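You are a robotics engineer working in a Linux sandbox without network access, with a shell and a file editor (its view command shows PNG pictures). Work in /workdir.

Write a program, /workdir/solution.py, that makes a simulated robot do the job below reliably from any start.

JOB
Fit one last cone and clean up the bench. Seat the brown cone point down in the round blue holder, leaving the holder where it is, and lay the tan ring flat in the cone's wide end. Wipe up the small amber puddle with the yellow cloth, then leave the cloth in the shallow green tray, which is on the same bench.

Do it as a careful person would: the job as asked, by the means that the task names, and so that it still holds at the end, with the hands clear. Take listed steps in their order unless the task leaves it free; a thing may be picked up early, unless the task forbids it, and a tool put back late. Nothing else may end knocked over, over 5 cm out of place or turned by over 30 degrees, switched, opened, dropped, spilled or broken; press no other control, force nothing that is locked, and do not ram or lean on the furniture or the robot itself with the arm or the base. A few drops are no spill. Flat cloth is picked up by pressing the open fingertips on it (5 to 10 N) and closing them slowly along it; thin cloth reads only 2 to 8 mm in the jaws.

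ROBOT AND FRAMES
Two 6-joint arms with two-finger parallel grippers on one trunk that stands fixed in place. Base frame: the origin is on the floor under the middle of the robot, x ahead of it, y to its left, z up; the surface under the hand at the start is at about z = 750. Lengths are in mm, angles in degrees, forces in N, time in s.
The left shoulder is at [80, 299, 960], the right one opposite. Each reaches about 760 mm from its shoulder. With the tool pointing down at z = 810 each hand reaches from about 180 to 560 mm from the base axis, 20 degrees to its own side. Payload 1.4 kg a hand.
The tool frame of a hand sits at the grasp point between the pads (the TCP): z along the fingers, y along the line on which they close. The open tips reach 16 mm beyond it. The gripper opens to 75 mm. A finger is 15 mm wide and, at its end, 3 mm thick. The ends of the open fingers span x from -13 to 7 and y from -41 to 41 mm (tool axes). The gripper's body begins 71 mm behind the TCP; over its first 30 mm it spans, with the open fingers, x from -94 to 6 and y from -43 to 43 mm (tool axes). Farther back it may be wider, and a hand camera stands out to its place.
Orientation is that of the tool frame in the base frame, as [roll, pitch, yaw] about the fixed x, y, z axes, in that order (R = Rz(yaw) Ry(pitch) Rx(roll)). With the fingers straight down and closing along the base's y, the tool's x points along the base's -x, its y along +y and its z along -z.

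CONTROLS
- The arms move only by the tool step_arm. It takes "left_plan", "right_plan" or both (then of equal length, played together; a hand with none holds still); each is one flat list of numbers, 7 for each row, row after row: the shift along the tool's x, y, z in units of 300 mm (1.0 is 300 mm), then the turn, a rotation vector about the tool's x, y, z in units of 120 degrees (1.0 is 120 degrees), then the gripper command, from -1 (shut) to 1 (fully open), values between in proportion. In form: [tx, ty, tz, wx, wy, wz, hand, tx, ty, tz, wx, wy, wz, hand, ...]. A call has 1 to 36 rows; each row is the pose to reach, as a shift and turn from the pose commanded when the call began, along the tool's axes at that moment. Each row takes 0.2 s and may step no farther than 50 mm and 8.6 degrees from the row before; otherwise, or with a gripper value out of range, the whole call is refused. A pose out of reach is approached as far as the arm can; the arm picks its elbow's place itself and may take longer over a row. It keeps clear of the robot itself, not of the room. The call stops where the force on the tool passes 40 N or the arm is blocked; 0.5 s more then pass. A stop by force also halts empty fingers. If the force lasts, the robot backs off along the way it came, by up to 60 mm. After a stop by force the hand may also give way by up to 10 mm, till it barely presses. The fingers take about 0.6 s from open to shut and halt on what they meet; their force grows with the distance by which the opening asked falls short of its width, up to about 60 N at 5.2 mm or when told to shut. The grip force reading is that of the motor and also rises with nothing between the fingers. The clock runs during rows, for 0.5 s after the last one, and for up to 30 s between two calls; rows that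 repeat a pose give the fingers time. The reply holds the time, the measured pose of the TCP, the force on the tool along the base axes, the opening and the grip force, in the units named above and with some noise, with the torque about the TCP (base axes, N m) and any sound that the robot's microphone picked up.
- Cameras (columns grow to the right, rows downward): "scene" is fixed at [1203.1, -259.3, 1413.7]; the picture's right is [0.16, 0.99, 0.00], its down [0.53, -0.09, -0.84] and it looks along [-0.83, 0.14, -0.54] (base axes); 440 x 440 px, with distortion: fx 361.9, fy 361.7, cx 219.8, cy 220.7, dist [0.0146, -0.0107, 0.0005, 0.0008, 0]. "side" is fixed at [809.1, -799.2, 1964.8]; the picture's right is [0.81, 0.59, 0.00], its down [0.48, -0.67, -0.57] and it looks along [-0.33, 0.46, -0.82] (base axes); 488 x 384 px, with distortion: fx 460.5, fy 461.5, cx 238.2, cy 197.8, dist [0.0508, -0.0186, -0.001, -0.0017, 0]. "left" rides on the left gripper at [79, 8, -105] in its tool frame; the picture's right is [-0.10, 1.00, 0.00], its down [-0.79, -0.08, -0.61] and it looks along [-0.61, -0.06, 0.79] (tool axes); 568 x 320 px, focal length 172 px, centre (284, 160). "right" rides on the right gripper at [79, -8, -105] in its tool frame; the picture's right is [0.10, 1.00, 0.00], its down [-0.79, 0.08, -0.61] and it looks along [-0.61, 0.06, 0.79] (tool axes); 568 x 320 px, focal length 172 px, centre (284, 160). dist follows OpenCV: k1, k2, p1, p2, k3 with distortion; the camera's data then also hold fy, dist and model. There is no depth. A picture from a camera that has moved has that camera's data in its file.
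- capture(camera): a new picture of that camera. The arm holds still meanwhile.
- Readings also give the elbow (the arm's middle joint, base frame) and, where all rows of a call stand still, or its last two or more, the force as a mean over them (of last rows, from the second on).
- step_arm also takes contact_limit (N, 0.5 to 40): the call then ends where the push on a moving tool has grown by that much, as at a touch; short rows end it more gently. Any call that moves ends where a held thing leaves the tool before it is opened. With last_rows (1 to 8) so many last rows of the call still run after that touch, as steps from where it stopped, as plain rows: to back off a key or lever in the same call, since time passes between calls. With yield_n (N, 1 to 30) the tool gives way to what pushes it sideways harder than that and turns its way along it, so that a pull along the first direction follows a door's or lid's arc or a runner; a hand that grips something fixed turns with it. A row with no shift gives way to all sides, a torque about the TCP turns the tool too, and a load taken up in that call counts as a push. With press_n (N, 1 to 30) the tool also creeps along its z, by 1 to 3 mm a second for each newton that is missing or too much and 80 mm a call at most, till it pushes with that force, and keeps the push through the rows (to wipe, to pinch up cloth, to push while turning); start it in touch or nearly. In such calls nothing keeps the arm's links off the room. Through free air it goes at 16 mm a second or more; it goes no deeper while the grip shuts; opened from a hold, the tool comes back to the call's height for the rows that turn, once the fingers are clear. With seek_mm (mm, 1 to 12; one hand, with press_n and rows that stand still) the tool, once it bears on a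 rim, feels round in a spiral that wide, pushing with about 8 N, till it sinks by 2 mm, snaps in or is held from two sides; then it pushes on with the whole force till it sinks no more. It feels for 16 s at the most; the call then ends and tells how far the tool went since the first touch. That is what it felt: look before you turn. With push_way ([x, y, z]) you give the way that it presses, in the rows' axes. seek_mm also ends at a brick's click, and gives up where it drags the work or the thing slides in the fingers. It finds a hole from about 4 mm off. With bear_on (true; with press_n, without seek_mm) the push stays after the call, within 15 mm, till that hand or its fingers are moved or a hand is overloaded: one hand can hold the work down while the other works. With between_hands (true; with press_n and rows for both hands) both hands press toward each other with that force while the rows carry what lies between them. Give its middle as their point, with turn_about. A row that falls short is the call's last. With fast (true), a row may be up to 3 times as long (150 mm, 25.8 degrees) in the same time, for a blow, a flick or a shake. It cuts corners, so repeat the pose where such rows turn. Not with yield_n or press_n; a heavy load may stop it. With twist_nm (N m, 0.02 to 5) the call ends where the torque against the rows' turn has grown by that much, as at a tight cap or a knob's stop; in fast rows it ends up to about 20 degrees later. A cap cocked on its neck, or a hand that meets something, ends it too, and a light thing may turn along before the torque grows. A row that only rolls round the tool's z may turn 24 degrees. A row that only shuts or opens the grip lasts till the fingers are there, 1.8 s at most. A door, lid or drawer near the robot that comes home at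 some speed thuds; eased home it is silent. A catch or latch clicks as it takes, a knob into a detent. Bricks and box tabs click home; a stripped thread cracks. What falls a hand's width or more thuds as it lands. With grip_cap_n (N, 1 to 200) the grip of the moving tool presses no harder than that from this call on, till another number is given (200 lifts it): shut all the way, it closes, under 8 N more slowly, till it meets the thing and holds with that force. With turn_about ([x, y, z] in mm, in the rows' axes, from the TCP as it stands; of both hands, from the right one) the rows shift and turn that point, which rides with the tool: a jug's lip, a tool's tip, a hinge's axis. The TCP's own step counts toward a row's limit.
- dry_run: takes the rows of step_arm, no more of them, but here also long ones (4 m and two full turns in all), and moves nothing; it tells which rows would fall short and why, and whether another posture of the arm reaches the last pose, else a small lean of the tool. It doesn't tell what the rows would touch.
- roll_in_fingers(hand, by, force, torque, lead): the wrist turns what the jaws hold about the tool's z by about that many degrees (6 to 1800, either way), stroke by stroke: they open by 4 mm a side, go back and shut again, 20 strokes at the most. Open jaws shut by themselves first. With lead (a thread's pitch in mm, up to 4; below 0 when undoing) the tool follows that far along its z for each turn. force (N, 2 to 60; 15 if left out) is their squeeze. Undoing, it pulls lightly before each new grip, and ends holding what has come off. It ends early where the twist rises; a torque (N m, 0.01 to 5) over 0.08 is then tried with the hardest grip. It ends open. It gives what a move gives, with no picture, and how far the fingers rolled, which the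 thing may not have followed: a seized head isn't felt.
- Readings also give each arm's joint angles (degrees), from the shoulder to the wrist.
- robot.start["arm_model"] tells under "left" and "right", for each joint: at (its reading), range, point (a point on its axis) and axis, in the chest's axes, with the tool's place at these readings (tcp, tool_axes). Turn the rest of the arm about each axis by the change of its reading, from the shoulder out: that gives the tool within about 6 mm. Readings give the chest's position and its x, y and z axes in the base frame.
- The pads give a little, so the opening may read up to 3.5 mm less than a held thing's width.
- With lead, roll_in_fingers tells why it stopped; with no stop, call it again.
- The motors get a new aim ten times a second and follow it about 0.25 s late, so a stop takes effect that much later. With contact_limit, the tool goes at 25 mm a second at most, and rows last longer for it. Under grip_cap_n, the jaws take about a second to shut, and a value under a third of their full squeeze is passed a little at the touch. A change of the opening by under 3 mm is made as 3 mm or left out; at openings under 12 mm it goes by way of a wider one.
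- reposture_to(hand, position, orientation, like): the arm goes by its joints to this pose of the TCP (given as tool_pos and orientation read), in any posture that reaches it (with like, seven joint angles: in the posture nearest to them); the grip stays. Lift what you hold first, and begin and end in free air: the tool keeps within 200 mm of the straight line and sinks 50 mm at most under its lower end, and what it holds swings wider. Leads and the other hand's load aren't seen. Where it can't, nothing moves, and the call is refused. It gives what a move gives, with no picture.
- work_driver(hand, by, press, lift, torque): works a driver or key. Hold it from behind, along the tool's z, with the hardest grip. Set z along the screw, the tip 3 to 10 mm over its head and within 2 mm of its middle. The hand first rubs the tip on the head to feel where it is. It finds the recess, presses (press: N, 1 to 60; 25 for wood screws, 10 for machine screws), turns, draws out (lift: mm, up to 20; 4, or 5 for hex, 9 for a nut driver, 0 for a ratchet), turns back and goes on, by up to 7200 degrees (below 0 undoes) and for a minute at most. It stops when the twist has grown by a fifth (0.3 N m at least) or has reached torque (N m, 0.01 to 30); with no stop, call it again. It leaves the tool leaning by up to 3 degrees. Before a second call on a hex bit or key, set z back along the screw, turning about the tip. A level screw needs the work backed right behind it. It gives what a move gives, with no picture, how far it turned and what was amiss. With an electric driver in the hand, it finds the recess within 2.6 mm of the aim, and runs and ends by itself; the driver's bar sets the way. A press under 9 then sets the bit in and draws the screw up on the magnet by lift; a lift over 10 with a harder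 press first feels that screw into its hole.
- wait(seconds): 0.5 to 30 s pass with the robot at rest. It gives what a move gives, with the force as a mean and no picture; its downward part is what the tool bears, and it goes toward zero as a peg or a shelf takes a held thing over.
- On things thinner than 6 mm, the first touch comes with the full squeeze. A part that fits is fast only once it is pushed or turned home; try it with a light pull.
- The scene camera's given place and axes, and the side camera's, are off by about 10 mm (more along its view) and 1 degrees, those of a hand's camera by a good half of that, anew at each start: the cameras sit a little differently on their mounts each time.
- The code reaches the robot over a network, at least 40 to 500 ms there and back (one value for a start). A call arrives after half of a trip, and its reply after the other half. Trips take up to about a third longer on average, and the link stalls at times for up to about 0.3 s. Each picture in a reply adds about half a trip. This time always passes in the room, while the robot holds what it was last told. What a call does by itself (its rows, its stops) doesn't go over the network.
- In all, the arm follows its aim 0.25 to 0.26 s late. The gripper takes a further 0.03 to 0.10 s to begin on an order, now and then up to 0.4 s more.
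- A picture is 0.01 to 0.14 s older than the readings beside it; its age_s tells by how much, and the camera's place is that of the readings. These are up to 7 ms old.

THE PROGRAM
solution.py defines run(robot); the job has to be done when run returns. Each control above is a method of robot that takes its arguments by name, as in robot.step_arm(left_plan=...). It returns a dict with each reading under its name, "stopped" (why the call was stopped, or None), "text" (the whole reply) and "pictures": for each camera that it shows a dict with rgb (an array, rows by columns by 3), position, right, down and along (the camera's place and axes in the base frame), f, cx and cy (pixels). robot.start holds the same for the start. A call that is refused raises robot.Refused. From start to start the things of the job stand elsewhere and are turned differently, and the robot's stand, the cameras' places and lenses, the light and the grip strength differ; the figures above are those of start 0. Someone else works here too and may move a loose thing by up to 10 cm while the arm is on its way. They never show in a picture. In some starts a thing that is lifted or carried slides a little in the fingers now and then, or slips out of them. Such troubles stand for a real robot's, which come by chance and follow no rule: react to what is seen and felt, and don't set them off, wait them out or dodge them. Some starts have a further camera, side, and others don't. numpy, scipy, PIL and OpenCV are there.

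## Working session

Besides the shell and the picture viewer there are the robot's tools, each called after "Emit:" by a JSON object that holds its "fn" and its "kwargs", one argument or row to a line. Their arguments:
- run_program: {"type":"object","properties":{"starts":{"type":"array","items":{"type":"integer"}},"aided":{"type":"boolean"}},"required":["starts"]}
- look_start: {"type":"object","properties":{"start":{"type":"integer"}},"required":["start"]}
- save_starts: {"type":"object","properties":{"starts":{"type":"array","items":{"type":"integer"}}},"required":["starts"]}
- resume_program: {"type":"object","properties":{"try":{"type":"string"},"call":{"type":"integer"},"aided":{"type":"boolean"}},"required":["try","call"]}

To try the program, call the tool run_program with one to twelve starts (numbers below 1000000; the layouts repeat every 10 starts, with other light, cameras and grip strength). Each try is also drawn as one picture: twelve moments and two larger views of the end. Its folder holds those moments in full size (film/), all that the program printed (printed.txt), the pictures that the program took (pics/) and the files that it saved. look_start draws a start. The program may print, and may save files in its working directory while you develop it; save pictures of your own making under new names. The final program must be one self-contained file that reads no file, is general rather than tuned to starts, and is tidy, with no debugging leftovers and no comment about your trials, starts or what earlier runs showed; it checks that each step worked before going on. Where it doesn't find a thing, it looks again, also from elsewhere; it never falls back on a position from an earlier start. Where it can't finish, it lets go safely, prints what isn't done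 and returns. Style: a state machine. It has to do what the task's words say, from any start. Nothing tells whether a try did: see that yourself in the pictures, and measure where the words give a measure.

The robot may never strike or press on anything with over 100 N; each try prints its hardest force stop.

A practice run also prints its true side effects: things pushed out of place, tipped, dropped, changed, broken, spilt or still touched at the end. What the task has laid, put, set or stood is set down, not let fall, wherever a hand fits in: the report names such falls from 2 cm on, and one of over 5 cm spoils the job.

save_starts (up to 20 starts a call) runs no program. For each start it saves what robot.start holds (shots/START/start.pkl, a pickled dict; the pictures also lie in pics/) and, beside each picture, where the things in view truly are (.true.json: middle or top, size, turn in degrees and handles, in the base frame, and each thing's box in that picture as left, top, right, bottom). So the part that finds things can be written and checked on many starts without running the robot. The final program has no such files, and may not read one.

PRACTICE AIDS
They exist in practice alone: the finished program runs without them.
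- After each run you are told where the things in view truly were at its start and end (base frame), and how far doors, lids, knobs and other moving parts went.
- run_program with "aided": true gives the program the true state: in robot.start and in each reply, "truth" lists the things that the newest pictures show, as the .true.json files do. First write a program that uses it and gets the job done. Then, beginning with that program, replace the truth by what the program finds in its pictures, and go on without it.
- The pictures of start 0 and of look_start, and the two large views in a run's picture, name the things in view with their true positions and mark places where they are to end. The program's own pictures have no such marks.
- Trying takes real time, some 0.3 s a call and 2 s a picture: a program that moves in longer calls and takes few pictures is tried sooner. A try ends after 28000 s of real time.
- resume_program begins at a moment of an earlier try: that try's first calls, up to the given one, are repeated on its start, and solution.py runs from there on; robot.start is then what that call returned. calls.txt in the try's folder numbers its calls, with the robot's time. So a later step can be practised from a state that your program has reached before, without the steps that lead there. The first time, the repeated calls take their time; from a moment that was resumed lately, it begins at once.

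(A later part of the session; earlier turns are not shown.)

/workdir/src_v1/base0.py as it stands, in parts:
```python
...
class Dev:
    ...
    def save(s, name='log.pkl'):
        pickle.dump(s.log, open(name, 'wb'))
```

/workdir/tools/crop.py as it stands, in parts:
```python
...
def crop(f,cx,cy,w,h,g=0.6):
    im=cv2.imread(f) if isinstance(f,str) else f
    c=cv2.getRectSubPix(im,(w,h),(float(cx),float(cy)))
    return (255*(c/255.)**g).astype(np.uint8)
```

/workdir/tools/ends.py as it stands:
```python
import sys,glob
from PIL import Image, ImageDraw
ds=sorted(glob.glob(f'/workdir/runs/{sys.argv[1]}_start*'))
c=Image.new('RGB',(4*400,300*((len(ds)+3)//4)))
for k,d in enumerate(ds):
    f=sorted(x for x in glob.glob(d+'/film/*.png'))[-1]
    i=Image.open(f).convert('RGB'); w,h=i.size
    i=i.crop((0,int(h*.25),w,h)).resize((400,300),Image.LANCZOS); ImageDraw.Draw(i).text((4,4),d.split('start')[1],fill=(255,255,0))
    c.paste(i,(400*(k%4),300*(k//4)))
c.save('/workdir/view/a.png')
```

View /workdir/view/a.png

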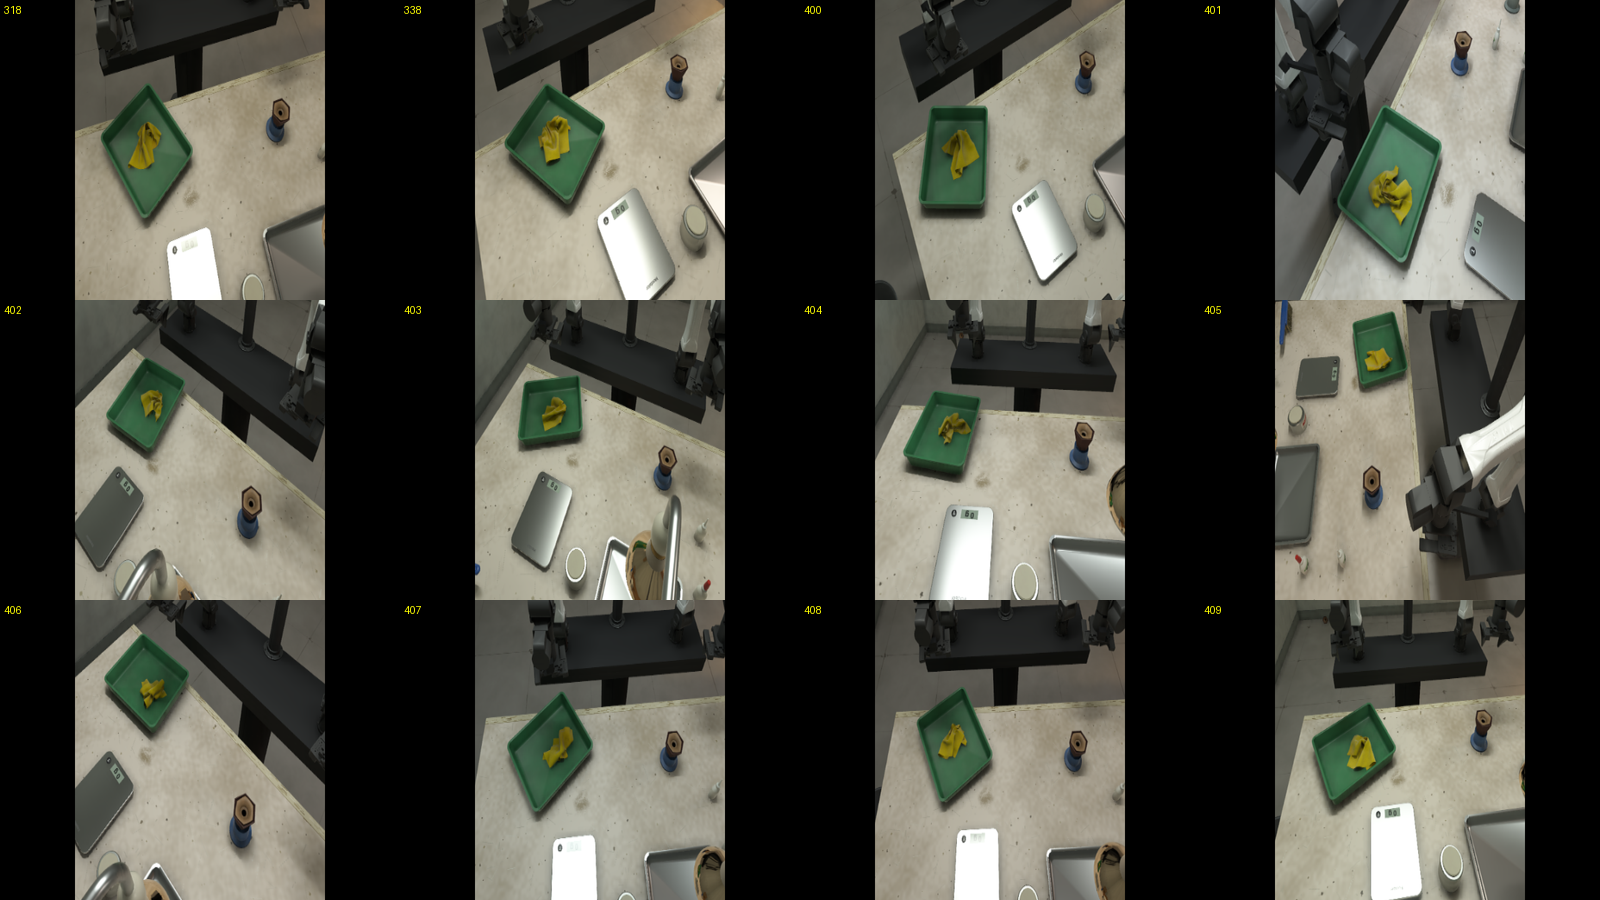

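Emit:
{"fn": "run_program", "kwargs": {
  "starts": [610270,25981,743502,188843,902114,456675,371926,59047,827738,264399,540861,999988],
  "aided": false
}}

```text
start 610270: the program ran to its end; ended at 192 s after 113 calls; force stops 0; side effects: none; picture: runs/032_start610270/film.png
truly, at the start (base frame, mm): brown cone middle [334.0, 251.0, 799.0], turned -32.0 degrees; blue cone holder top [450.0, 290.0, 755.0], turned -90.0 degrees; tan ring middle [324.0, 383.0, 758.0], turned 141.0 degrees; yellow wiping cloth middle [608.0, 50.0, 751.0], its own corners [[503.0, 148.0, 751.0], [507.0, -49.0, 751.0], [706.0, -45.0, 751.0], [701.0, 152.0, 752.0]], 100% lying open; green packing tray middle [404.0, -357.0, 775.0], turned 60.0 degrees; cone holder middle [450.0, 290.0, 776.0], turned -90.0 degrees; glue bottle middle [570.0, 450.0, 804.0], turned -80.0 degrees
truly, at the end (base frame, mm): brown cone middle [450.0, 290.0, 804.0], turned -29.0 degrees; blue cone holder top [451.0, 290.0, 755.0], turned -89.0 degrees; tan ring middle [450.0, 289.0, 846.0], turned 91.0 degrees; yellow wiping cloth middle [404.0, -343.0, 768.0], its own corners [[394.0, -292.0, 757.0], [464.0, -383.0, 755.0], [485.0, -381.0, 757.0], [457.0, -313.0, 755.0]], 26% lying open; green packing tray middle [404.0, -357.0, 775.0], turned 60.0 degrees; cone holder middle [451.0, 290.0, 776.0], turned -89.0 degrees; glue bottle middle [570.0, 450.0, 804.0], turned -80.0 degrees
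truly, parts that move: bench scale tare button slides from 0 (shut) to 2 (open) mm: -0 at the start, -0 to -0 on the way, -0 at the end
The job is done.

start 25981: the program ran to its end; ended at 203 s after 112 calls; force stops 0; side effects: none; picture: runs/032_start25981/film.png
truly, at the start (base frame, mm): brown cone middle [351.0, 191.0, 799.0], turned 154.0 degrees; blue cone holder top [500.0, 240.0, 755.0], turned -90.0 degrees; tan ring middle [448.0, 342.0, 758.0], turned -174.0 degrees; yellow wiping cloth middle [658.0, 0.0, 751.0], its own corners [[553.0, 98.0, 751.0], [557.0, -99.0, 751.0], [756.0, -95.0, 751.0], [751.0, 102.0, 752.0]], 100% lying open; green packing tray middle [413.0, -237.0, 775.0], turned 0.0 degrees; cone holder middle [500.0, 240.0, 776.0], turned -90.0 degrees; glue bottle middle [620.0, 400.0, 804.0], turned -80.0 degrees
truly, at the end (base frame, mm): brown cone middle [500.0, 240.0, 804.0], turned 150.0 degrees; blue cone holder top [500.0, 240.0, 755.0], turned -90.0 degrees; tan ring middle [500.0, 240.0, 845.0], turned -150.0 degrees; yellow wiping cloth middle [415.0, -290.0, 764.0], its own corners [[346.0, -205.0, 769.0], [348.0, -356.0, 755.0], [469.0, -365.0, 755.0], [483.0, -228.0, 756.0]], 45% lying open; green packing tray middle [413.0, -237.0, 775.0], turned 0.0 degrees; cone holder middle [500.0, 240.0, 776.0], turned -90.0 degrees; glue bottle middle [620.0, 400.0, 804.0], turned -80.0 degrees
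truly, parts that move: bench scale tare button slides from 0 (shut) to 2 (open) mm: -0 at the start, -0 to -0 on the way, -0 at the end
The job is done.

start 743502: the program ran to its end; ended at 208 s after 110 calls; force stops 0; side effects: none; picture: runs/032_start743502/film.png
truly, at the start (base frame, mm): brown cone middle [354.0, 215.0, 799.0], turned 0.0 degrees; blue cone holder top [450.0, 290.0, 755.0], turned -90.0 degrees; tan ring middle [354.0, 403.0, 758.0], turned 1.0 degrees; yellow wiping cloth middle [608.0, 50.0, 751.0], its own corners [[503.0, 148.0, 751.0], [507.0, -49.0, 751.0], [706.0, -45.0, 751.0], [701.0, 152.0, 752.0]], 100% lying open; green packing tray middle [406.0, -289.0, 775.0], turned 99.0 degrees; cone holder middle [450.0, 290.0, 776.0], turned -90.0 degrees; glue bottle middle [570.0, 450.0, 804.0], turned -80.0 degrees
truly, at the end (base frame, mm): brown cone middle [450.0, 290.0, 804.0], turned 30.0 degrees; blue cone holder top [450.0, 290.0, 755.0], turned -90.0 degrees; tan ring middle [450.0, 290.0, 845.0], turned -30.0 degrees; yellow wiping cloth middle [388.0, -283.0, 767.0], its own corners [[428.0, -254.0, 757.0], [373.0, -296.0, 756.0], [425.0, -264.0, 756.0], [480.0, -279.0, 756.0]], 30% lying open; green packing tray middle [406.0, -289.0, 775.0], turned 99.0 degrees; cone holder middle [450.0, 290.0, 776.0], turned -90.0 degrees; glue bottle middle [570.0, 450.0, 804.0], turned -80.0 degrees
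truly, parts that move: bench scale tare button slides from 0 (shut) to 2 (open) mm: -0 at the start, -0 to -0 on the way, -0 at the end
The job is done.

start 188843: the program ran to its end; ended at 187 s after 109 calls; force stops 0; side effects: none; picture: runs/032_start188843/film.png
truly, at the start (base frame, mm): brown cone middle [260.0, 190.0, 799.0], turned -90.0 degrees; blue cone holder top [400.0, 290.0, 755.0], turned -90.0 degrees; tan ring middle [300.0, 379.0, 758.0], turned 39.0 degrees; yellow wiping cloth middle [558.0, 50.0, 751.0], its own corners [[453.0, 148.0, 751.0], [457.0, -49.0, 751.0], [656.0, -45.0, 751.0], [651.0, 152.0, 752.0]], 100% lying open; green packing tray middle [372.0, -301.0, 775.0], turned 29.0 degrees; cone holder middle [400.0, 290.0, 776.0], turned -90.0 degrees; glue bottle middle [520.0, 450.0, 804.0], turned -80.0 degrees; glue bottle cap middle [660.0, 455.0, 845.0], turned -100.0 degrees; glue bottle middle [660.0, 455.0, 804.0], turned -100.0 degrees; bench scale tare button middle [614.0, -205.0, 769.0], slid to -0.0 (shut 0.0, open 2.0)
truly, at the end (base frame, mm): brown cone middle [400.0, 290.0, 804.0], turned -30.0 degrees; blue cone holder top [400.0, 290.0, 755.0], turned -90.0 degrees; tan ring middle [400.0, 289.0, 846.0], turned -30.0 degrees; yellow wiping cloth middle [371.0, -282.0, 768.0], its own corners [[391.0, -292.0, 756.0], [298.0, -301.0, 756.0], [415.0, -342.0, 755.0], [414.0, -319.0, 755.0]], 28% lying open; green packing tray middle [372.0, -301.0, 775.0], turned 29.0 degrees; cone holder middle [400.0, 290.0, 776.0], turned -90.0 degrees; glue bottle middle [520.0, 450.0, 804.0], turned -80.0 degrees; bench scale tare button middle [614.0, -205.0, 769.0], slid to -0.0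 (shut 0.0, open 2.0); glue bottle cap middle [660.0, 455.0, 845.0], turned -100.0 degrees
truly, parts that move: bench scale tare button slides from 0 (shut) to 2 (open) mm: -0 at the start, -0 to -0 on the way, -0 at the end
The job is done.

start 902114: the program ran to its end; ended at 165 s after 100 calls; force stops 0; side effects: none; picture: runs/032_start902114/film.png
truly, at the start (base frame, mm): brown cone middle [329.0, 122.0, 799.0], turned 6.0 degrees; blue cone holder top [450.0, 190.0, 755.0], turned -90.0 degrees; tan ring middle [335.0, 227.0, 758.0], turned -113.0 degrees; yellow wiping cloth middle [608.0, -50.0, 751.0], its own corners [[503.0, 48.0, 751.0], [507.0, -149.0, 751.0], [706.0, -145.0, 751.0], [701.0, 52.0, 752.0]], 100% lying open; green packing tray middle [385.0, -405.0, 775.0], turned 84.0 degrees; cone holder middle [450.0, 190.0, 776.0], turned -90.0 degrees
truly, at the end (base frame, mm): brown cone middle [451.0, 191.0, 804.0], turned 29.0 degrees; blue cone holder top [451.0, 191.0, 755.0], turned -91.0 degrees; tan ring middle [450.0, 190.0, 846.0], turned 149.0 degrees; yellow wiping cloth middle [348.0, -390.0, 766.0], its own corners [[387.0, -403.0, 774.0], [326.0, -307.0, 755.0], [312.0, -441.0, 755.0], [419.0, -419.0, 755.0]], 27% lying open; green packing tray middle [385.0, -405.0, 775.0], turned 84.0 degrees; cone holder middle [451.0, 191.0, 776.0], turned -91.0 degrees; glue bottle middle [570.0, 350.0, 804.0], turned -80.0 degrees
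truly, parts that move: bench scale tare button slides from 0 (shut) to 2 (open) mm: -0 at the start, -0 to -0 on the way, -0 at the end
The job is done.

start 456675: the program ran to its end; ended at 180 s after 103 calls; force stops 0; side effects: none; picture: runs/032_start456675/film.png
truly, at the start (base frame, mm): brown cone middle [379.0, 177.0, 799.0], turned -106.0 degrees; blue cone holder top [500.0, 190.0, 755.0], turned -90.0 degrees; tan ring middle [430.0, 336.0, 758.0], turned -58.0 degrees; yellow wiping cloth middle [658.0, -50.0, 751.0], its own corners [[553.0, 48.0, 751.0], [557.0, -149.0, 751.0], [756.0, -145.0, 751.0], [751.0, 52.0, 752.0]], 100% lying open; green packing tray middle [468.0, -343.0, 775.0], turned 11.0 degrees; cone holder middle [500.0, 190.0, 776.0], turned -90.0 degrees
truly, at the end (base frame, mm): brown cone middle [501.0, 191.0, 804.0], turned -89.0 degrees; blue cone holder top [501.0, 191.0, 755.0], turned -89.0 degrees; tan ring middle [501.0, 191.0, 845.0], turned -89.0 degrees; yellow wiping cloth middle [466.0, -305.0, 768.0], its own corners [[513.0, -351.0, 755.0], [408.0, -256.0, 756.0], [479.0, -365.0, 763.0], [547.0, -328.0, 755.0]], 27% lying open; green packing tray middle [468.0, -343.0, 775.0], turned 11.0 degrees; cone holder middle [501.0, 191.0, 776.0], turned -89.0 degrees; glue bottle middle [620.0, 350.0, 804.0], turned -80.0 degrees
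truly, parts that move: bench scale tare button slides from 0 (shut) to 2 (open) mm: -0 at the start, -0 to -0 on the way, -0 at the end
The job is done.

start 371926: the program ran to its end; ended at 186 s after 102 calls; force stops 0; side effects: none; picture: runs/032_start371926/film.png
truly, at the start (base frame, mm): brown cone middle [334.0, 109.0, 799.0], turned -73.0 degrees; blue cone holder top [450.0, 190.0, 755.0], turned -90.0 degrees; tan ring middle [392.0, 303.0, 758.0], turned 39.0 degrees; yellow wiping cloth middle [608.0, -50.0, 751.0], its own corners [[503.0, 48.0, 751.0], [507.0, -149.0, 751.0], [706.0, -145.0, 751.0], [701.0, 52.0, 752.0]], 100% lying open; green packing tray middle [383.0, -397.0, 775.0], turned 6.0 degrees; cone holder middle [450.0, 190.0, 776.0], turned -90.0 degrees; glue bottle middle [570.0, 350.0, 804.0], turned -80.0 degrees
truly, at the end (base frame, mm): brown cone middle [450.0, 190.0, 804.0], turned -90.0 degrees; blue cone holder top [450.0, 190.0, 755.0], turned -90.0 degrees; tan ring middle [450.0, 190.0, 845.0], turned -30.0 degrees; yellow wiping cloth middle [381.0, -365.0, 765.0], its own corners [[445.0, -414.0, 755.0], [397.0, -362.0, 755.0], [295.0, -340.0, 755.0], [429.0, -423.0, 773.0]], 30% lying open; green packing tray middle [383.0, -397.0, 775.0], turned 6.0 degrees; cone holder middle [450.0, 190.0, 776.0], turned -90.0 degrees; glue bottle middle [570.0, 350.0, 804.0], turned -80.0 degrees
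truly, parts that move: bench scale tare button slides from 0 (shut) to 2 (open) mm: -0 at the start, -0 to -0 on the way, -0 at the end
The job is done.

start 59047: the program ran to its end; ended at 177 s after 104 calls; force stops 0; side effects: none; picture: runs/032_start59047/film.png
truly, at the start (base frame, mm): brown cone middle [331.0, 116.0, 799.0], turned -161.0 degrees; blue cone holder top [450.0, 190.0, 755.0], turned -90.0 degrees; tan ring middle [355.0, 244.0, 758.0], turned 157.0 degrees; yellow wiping cloth middle [608.0, -50.0, 751.0], its own corners [[503.0, 48.0, 751.0], [507.0, -149.0, 751.0], [706.0, -145.0, 751.0], [701.0, 52.0, 752.0]], 100% lying open; green packing tray middle [389.0, -353.0, 775.0], turned 36.0 degrees; cone holder middle [450.0, 190.0, 776.0], turned -90.0 degrees; glue bottle middle [570.0, 350.0, 804.0], turned -80.0 degrees
truly, at the end (base frame, mm): brown cone middle [450.0, 190.0, 804.0], turned -149.0 degrees; blue cone holder top [450.0, 190.0, 755.0], turned -89.0 degrees; tan ring middle [450.0, 189.0, 846.0], turned 151.0 degrees; yellow wiping cloth middle [379.0, -327.0, 767.0], its own corners [[429.0, -345.0, 755.0], [388.0, -300.0, 756.0], [346.0, -359.0, 767.0], [417.0, -396.0, 755.0]], 22% lying open; green packing tray middle [389.0, -353.0, 775.0], turned 36.0 degrees; cone holder middle [450.0, 190.0, 776.0], turned -89.0 degrees; glue bottle middle [570.0, 350.0, 804.0], turned -80.0 degrees
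truly, parts that move: bench scale tare button slides from 0 (shut) to 2 (open) mm: -0 at the start, -0 to -0 on the way, -0 at the end
The job is done.

start 827738: the program ran to its end; ended at 208 s after 110 calls; force stops 0; side effects: none; picture: runs/032_start827738/film.png
truly, at the start (base frame, mm): brown cone middle [360.0, 190.0, 799.0], turned -90.0 degrees; blue cone holder top [500.0, 290.0, 755.0], turned -90.0 degrees; tan ring middle [413.0, 417.0, 758.0], turned 49.0 degrees; yellow wiping cloth middle [658.0, 50.0, 751.0], its own corners [[553.0, 148.0, 751.0], [557.0, -49.0, 751.0], [756.0, -45.0, 751.0], [751.0, 152.0, 752.0]], 100% lying open; green packing tray middle [433.0, -268.0, 775.0], turned 120.0 degrees; cone holder middle [500.0, 290.0, 776.0], turned -90.0 degrees; glue bottle middle [620.0, 450.0, 804.0], turned -80.0 degrees
truly, at the end (base frame, mm): brown cone middle [500.0, 290.0, 804.0], turned -90.0 degrees; blue cone holder top [500.0, 290.0, 755.0], turned -90.0 degrees; tan ring middle [499.0, 289.0, 846.0], turned -30.0 degrees; yellow wiping cloth middle [403.0, -262.0, 763.0], its own corners [[348.0, -190.0, 772.0], [394.0, -289.0, 755.0], [479.0, -268.0, 755.0], [473.0, -202.0, 758.0]], 31% lying open; green packing tray middle [433.0, -268.0, 775.0], turned 120.0 degrees; cone holder middle [500.0, 290.0, 776.0], turned -90.0 degrees; glue bottle middle [620.0, 450.0, 804.0], turned -80.0 degrees
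truly, parts that move: bench scale tare button slides from 0 (shut) to 2 (open) mm: -0 at the start, -0 to -0 on the way, -0 at the end
The job is done.

start 264399: the program ran to its end; ended at 177 s after 111 calls; force stops 0; side effects: none; picture: runs/032_start264399/film.png
truly, at the start (base frame, mm): brown cone middle [340.0, 226.0, 799.0], turned -119.0 degrees; blue cone holder top [450.0, 290.0, 755.0], turned -90.0 degrees; tan ring middle [328.0, 368.0, 758.0], turned 137.0 degrees; yellow wiping cloth middle [608.0, 50.0, 751.0], its own corners [[503.0, 148.0, 751.0], [507.0, -49.0, 751.0], [706.0, -45.0, 751.0], [701.0, 152.0, 752.0]], 100% lying open; green packing tray middle [445.0, -311.0, 775.0], turned -151.0 degrees; cone holder middle [450.0, 290.0, 776.0], turned -90.0 degrees; glue bottle middle [570.0, 450.0, 804.0], turned -80.0 degrees
truly, at the end (base frame, mm): brown cone middle [450.0, 290.0, 804.0], turned -90.0 degrees; blue cone holder top [450.0, 290.0, 755.0], turned -90.0 degrees; tan ring middle [450.0, 290.0, 845.0], turned 90.0 degrees; yellow wiping cloth middle [432.0, -277.0, 763.0], its own corners [[388.0, -249.0, 755.0], [362.0, -356.0, 755.0], [518.0, -318.0, 755.0], [499.0, -290.0, 755.0]], 42% lying open; green packing tray middle [445.0, -311.0, 775.0], turned -151.0 degrees; cone holder middle [450.0, 290.0, 776.0], turned -90.0 degrees; glue bottle middle [570.0, 450.0, 804.0], turned -80.0 degrees
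truly, parts that move: bench scale tare button slides from 0 (shut) to 2 (open) mm: -0 at the start, -0 to -0 on the way, -0 at the end
The job is done.

start 540861: the program ran to its end; ended at 189 s after 115 calls; force stops 0; side effects: none; picture: runs/032_start540861/film.png
truly, at the start (base frame, mm): brown cone middle [351.0, 191.0, 799.0], turned 154.0 degrees; blue cone holder top [500.0, 240.0, 755.0], turned -90.0 degrees; tan ring middle [448.0, 342.0, 758.0], turned -174.0 degrees; yellow wiping cloth middle [658.0, 0.0, 751.0], its own corners [[553.0, 98.0, 751.0], [557.0, -99.0, 751.0], [756.0, -95.0, 751.0], [751.0, 102.0, 752.0]], 100% lying open; green packing tray middle [413.0, -237.0, 775.0], turned 0.0 degrees; cone holder middle [500.0, 240.0, 776.0], turned -90.0 degrees; glue bottle middle [620.0, 400.0, 804.0], turned -80.0 degrees
truly, at the end (base frame, mm): brown cone middle [500.0, 240.0, 804.0], turned 150.0 degrees; blue cone holder top [500.0, 240.0, 755.0], turned -90.0 degrees; tan ring middle [500.0, 240.0, 845.0], turned -150.0 degrees; yellow wiping cloth middle [419.0, -252.0, 765.0], its own corners [[415.0, -176.0, 755.0], [349.0, -279.0, 755.0], [439.0, -265.0, 755.0], [447.0, -183.0, 760.0]], 33% lying open; green packing tray middle [413.0, -237.0, 775.0], turned 0.0 degrees; cone holder middle [500.0, 240.0, 776.0], turned -90.0 degrees; glue bottle middle [620.0, 400.0, 804.0], turned -80.0 degrees
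truly, parts that move: bench scale tare button slides from 0 (shut) to 2 (open) mm: -0 at the start, -0 to -0 on the way, -0 at the end
The job is done.

start 999988: the program ran to its end; ended at 210 s after 123 calls; force stops 0; side effects: none; picture: runs/032_start999988/film.png
truly, at the start (base frame, mm): brown cone middle [360.0, 190.0, 799.0], turned -90.0 degrees; blue cone holder top [500.0, 290.0, 755.0], turned -90.0 degrees; tan ring middle [413.0, 417.0, 758.0], turned 49.0 degrees; yellow wiping cloth middle [658.0, 50.0, 751.0], its own corners [[553.0, 148.0, 751.0], [557.0, -49.0, 751.0], [756.0, -45.0, 751.0], [751.0, 152.0, 752.0]], 100% lying open; green packing tray middle [433.0, -268.0, 775.0], turned 120.0 degrees; cone holder middle [500.0, 290.0, 776.0], turned -90.0 degrees; glue bottle middle [620.0, 450.0, 804.0], turned -80.0 degrees
truly, at the end (base frame, mm): brown cone middle [500.0, 290.0, 804.0], turned -90.0 degrees; blue cone holder top [500.0, 290.0, 755.0], turned -90.0 degrees; tan ring middle [500.0, 290.0, 845.0], turned 30.0 degrees; yellow wiping cloth middle [409.0, -264.0, 766.0], its own corners [[439.0, -207.0, 763.0], [404.0, -271.0, 756.0], [464.0, -297.0, 759.0], [476.0, -206.0, 758.0]], 25% lying open; green packing tray middle [433.0, -268.0, 775.0], turned 120.0 degrees; cone holder middle [500.0, 290.0, 776.0], turned -90.0 degrees; glue bottle middle [620.0, 450.0, 804.0], turned -80.0 degrees
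truly, parts that move: bench scale tare button slides from 0 (shut) to 2 (open) mm: -0 at the start, -0 to -0 on the way, -0 at the end
The job is done.
```

```bash
cd /workdir && python3 tools/ends.py 032 && cp view/a.png view/ends032.png && python3 - <<'E'
import glob
from PIL import Image, ImageDraw
ds=sorted(glob.glob('runs/032_start*'))
c=Image.new('RGB',(4*400,300*3))
for k,d in enumerate(ds):
    i=Image.open(sorted(glob.glob(d+'/film/*.png'))[0]).convert('RGB'); w,h=i.size
    i=i.crop((0,int(h*.25),w,h)).resize((400,300),Image.LANCZOS); ImageDraw.Draw(i).text((4,4),d.split('start')[1],fill=(255,255,0))
    c.paste(i,(400*(k%4),300*(k//4)))
c.save('view/starts032.png')
E
cat runs/032*/printed.txt | sort | uniq -c; md5sum solution.py runs/032_start999988/solution.py
```

```text
     12 The job is done.
13e353692277be3d28c97b1d81b99ef8  solution.py
13e353692277be3d28c97b1d81b99ef8  runs/032_start999988/solution.py
```

View /workdir/view/starts032.png

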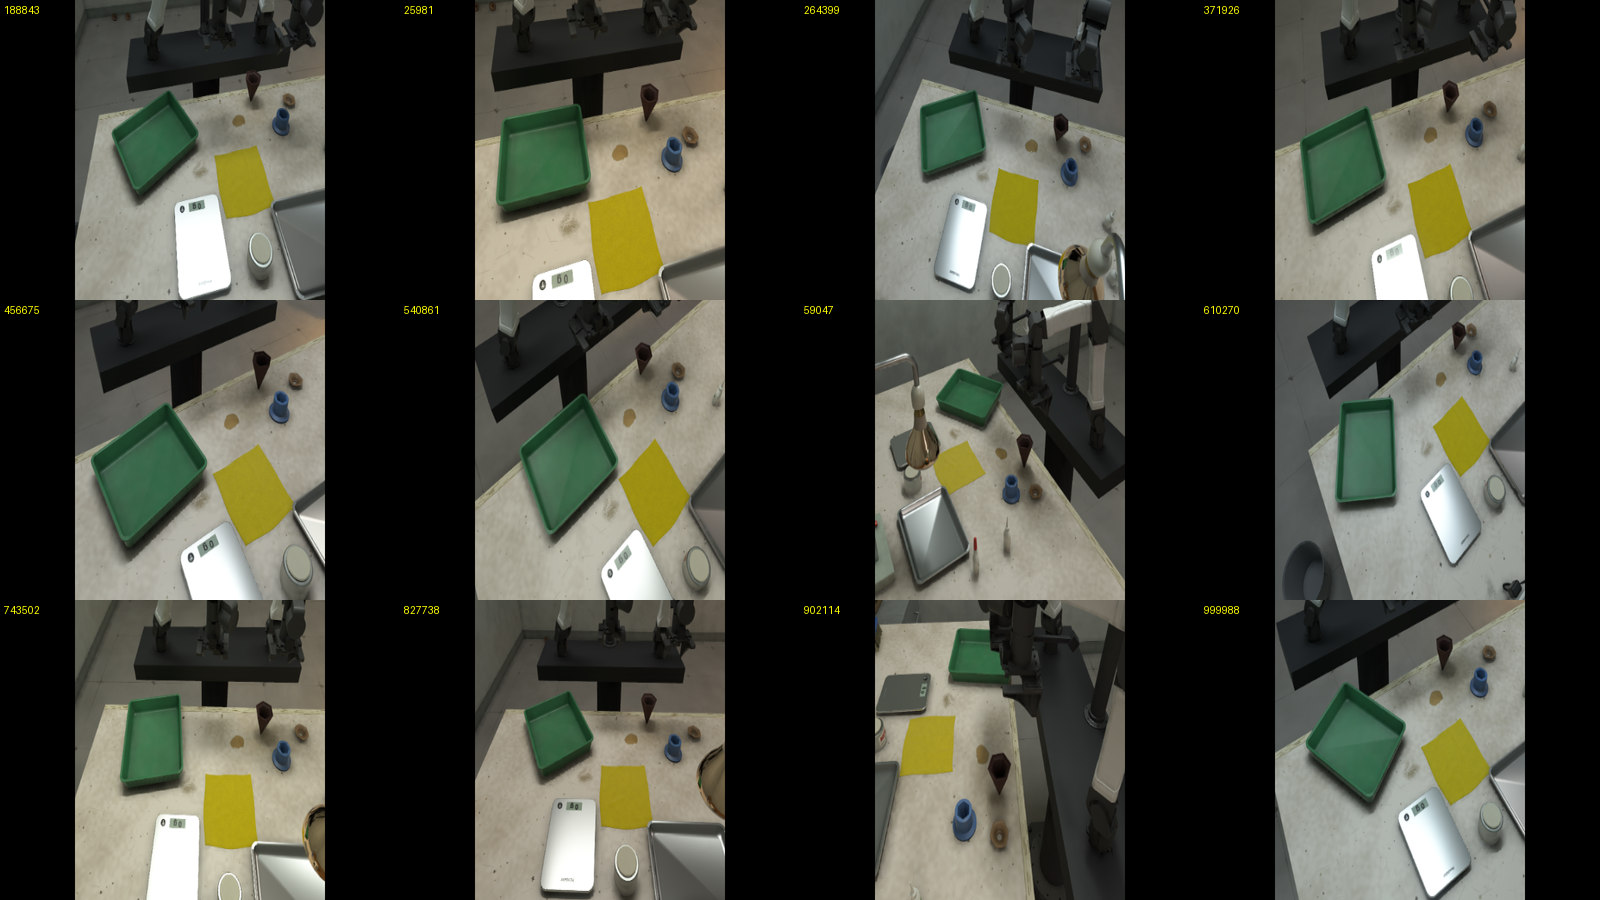

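View /workdir/view/ends032.png

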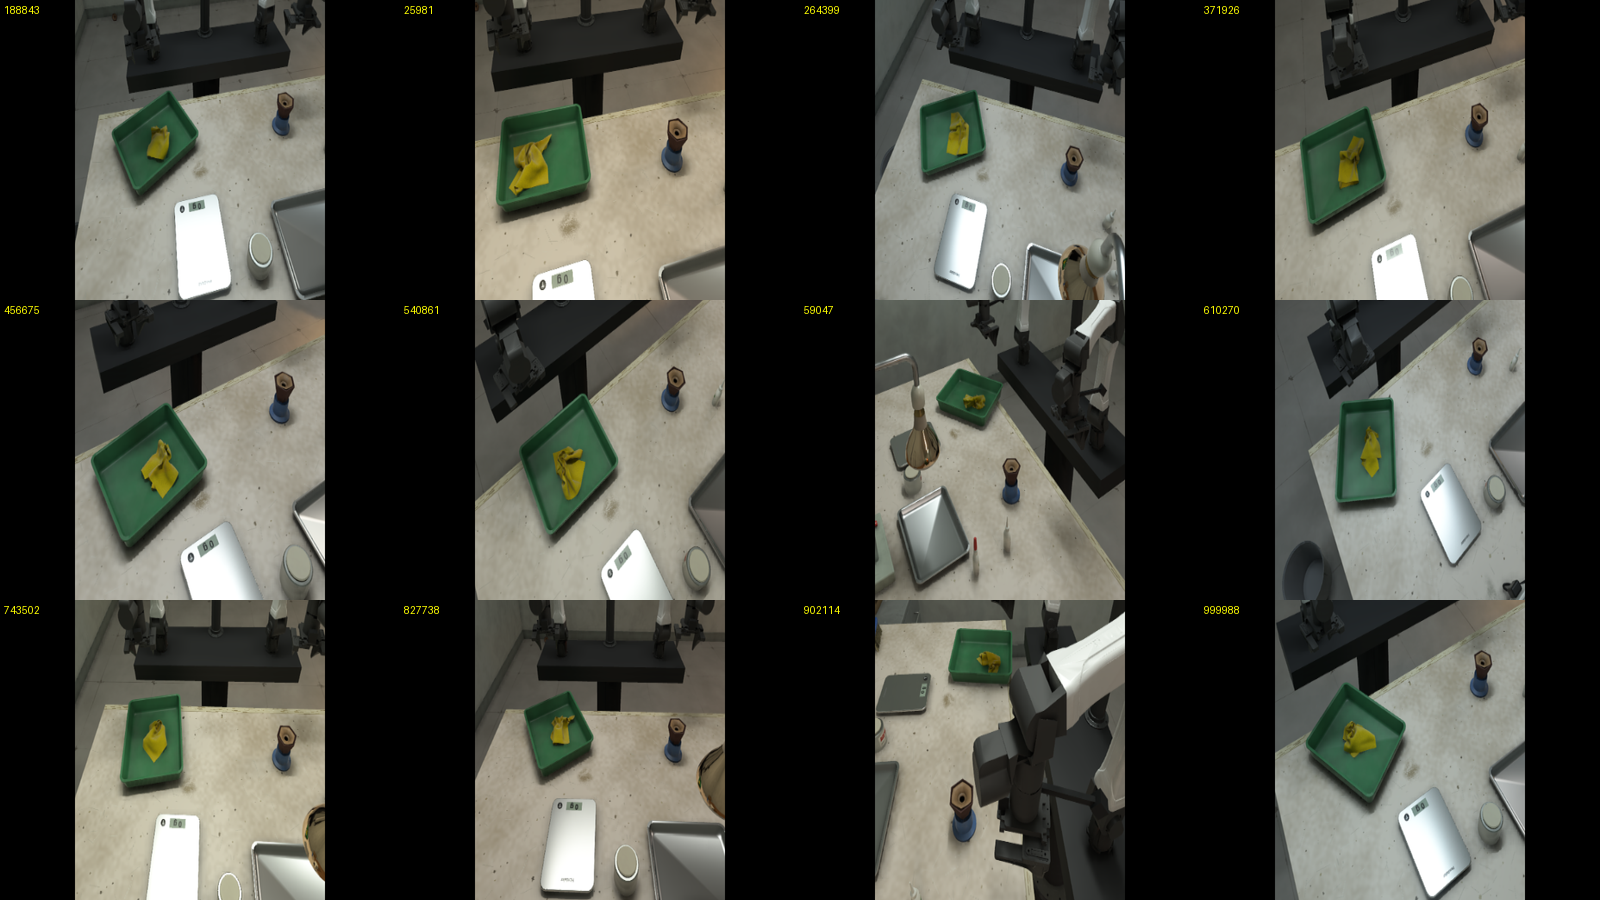

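```bash
cd /workdir && python3 - <<'E'
import glob
from PIL import Image, ImageDraw
d='runs/032_start902114/pics/'
fs=sorted(glob.glob(d+'*.png'))
L=[f for f in fs if 'left' in f]; S=[f for f in fs if 'scene' in f]; R=[f for f in fs if 'right' in f]
sel=[S[0],S[-3],S[-1],L[0],L[-2],L[-1]]
c=Image.new('RGB',(568*3,800))
for k,f in enumerate(sel):
    i=Image.open(f).convert('RGB'); i.thumbnail((568,470)); ImageDraw.Draw(i).text((4,4),f.split('/')[-1],fill=(255,0,0)); c.paste(i,(568*(k%3),475*(k//3)))
c.save('view/a.png')
E
```

```text
(no output)
```

View /workdir/view/a.png

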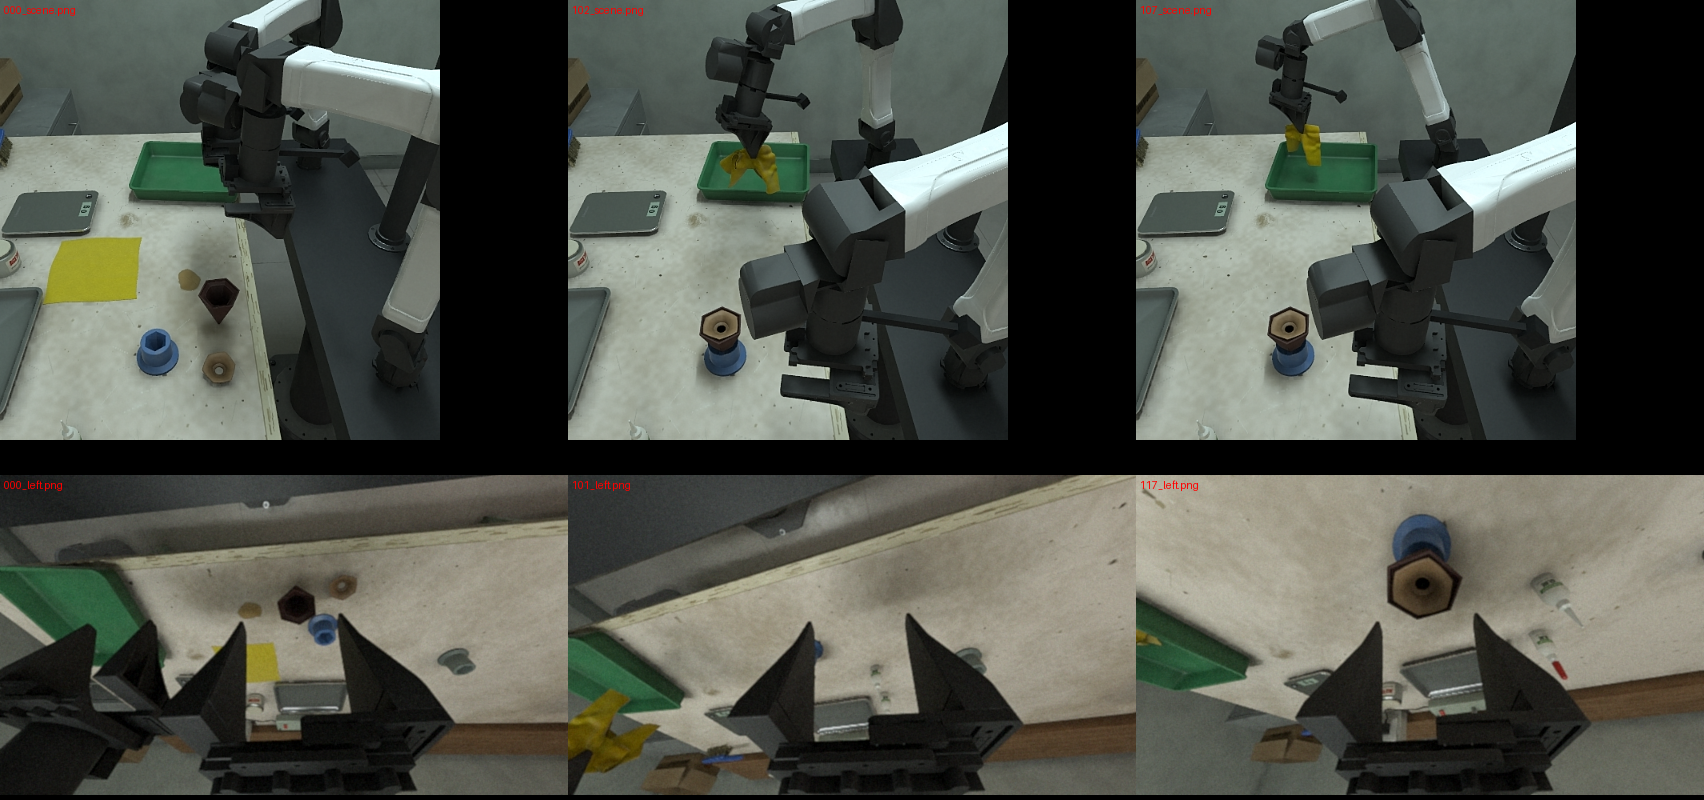

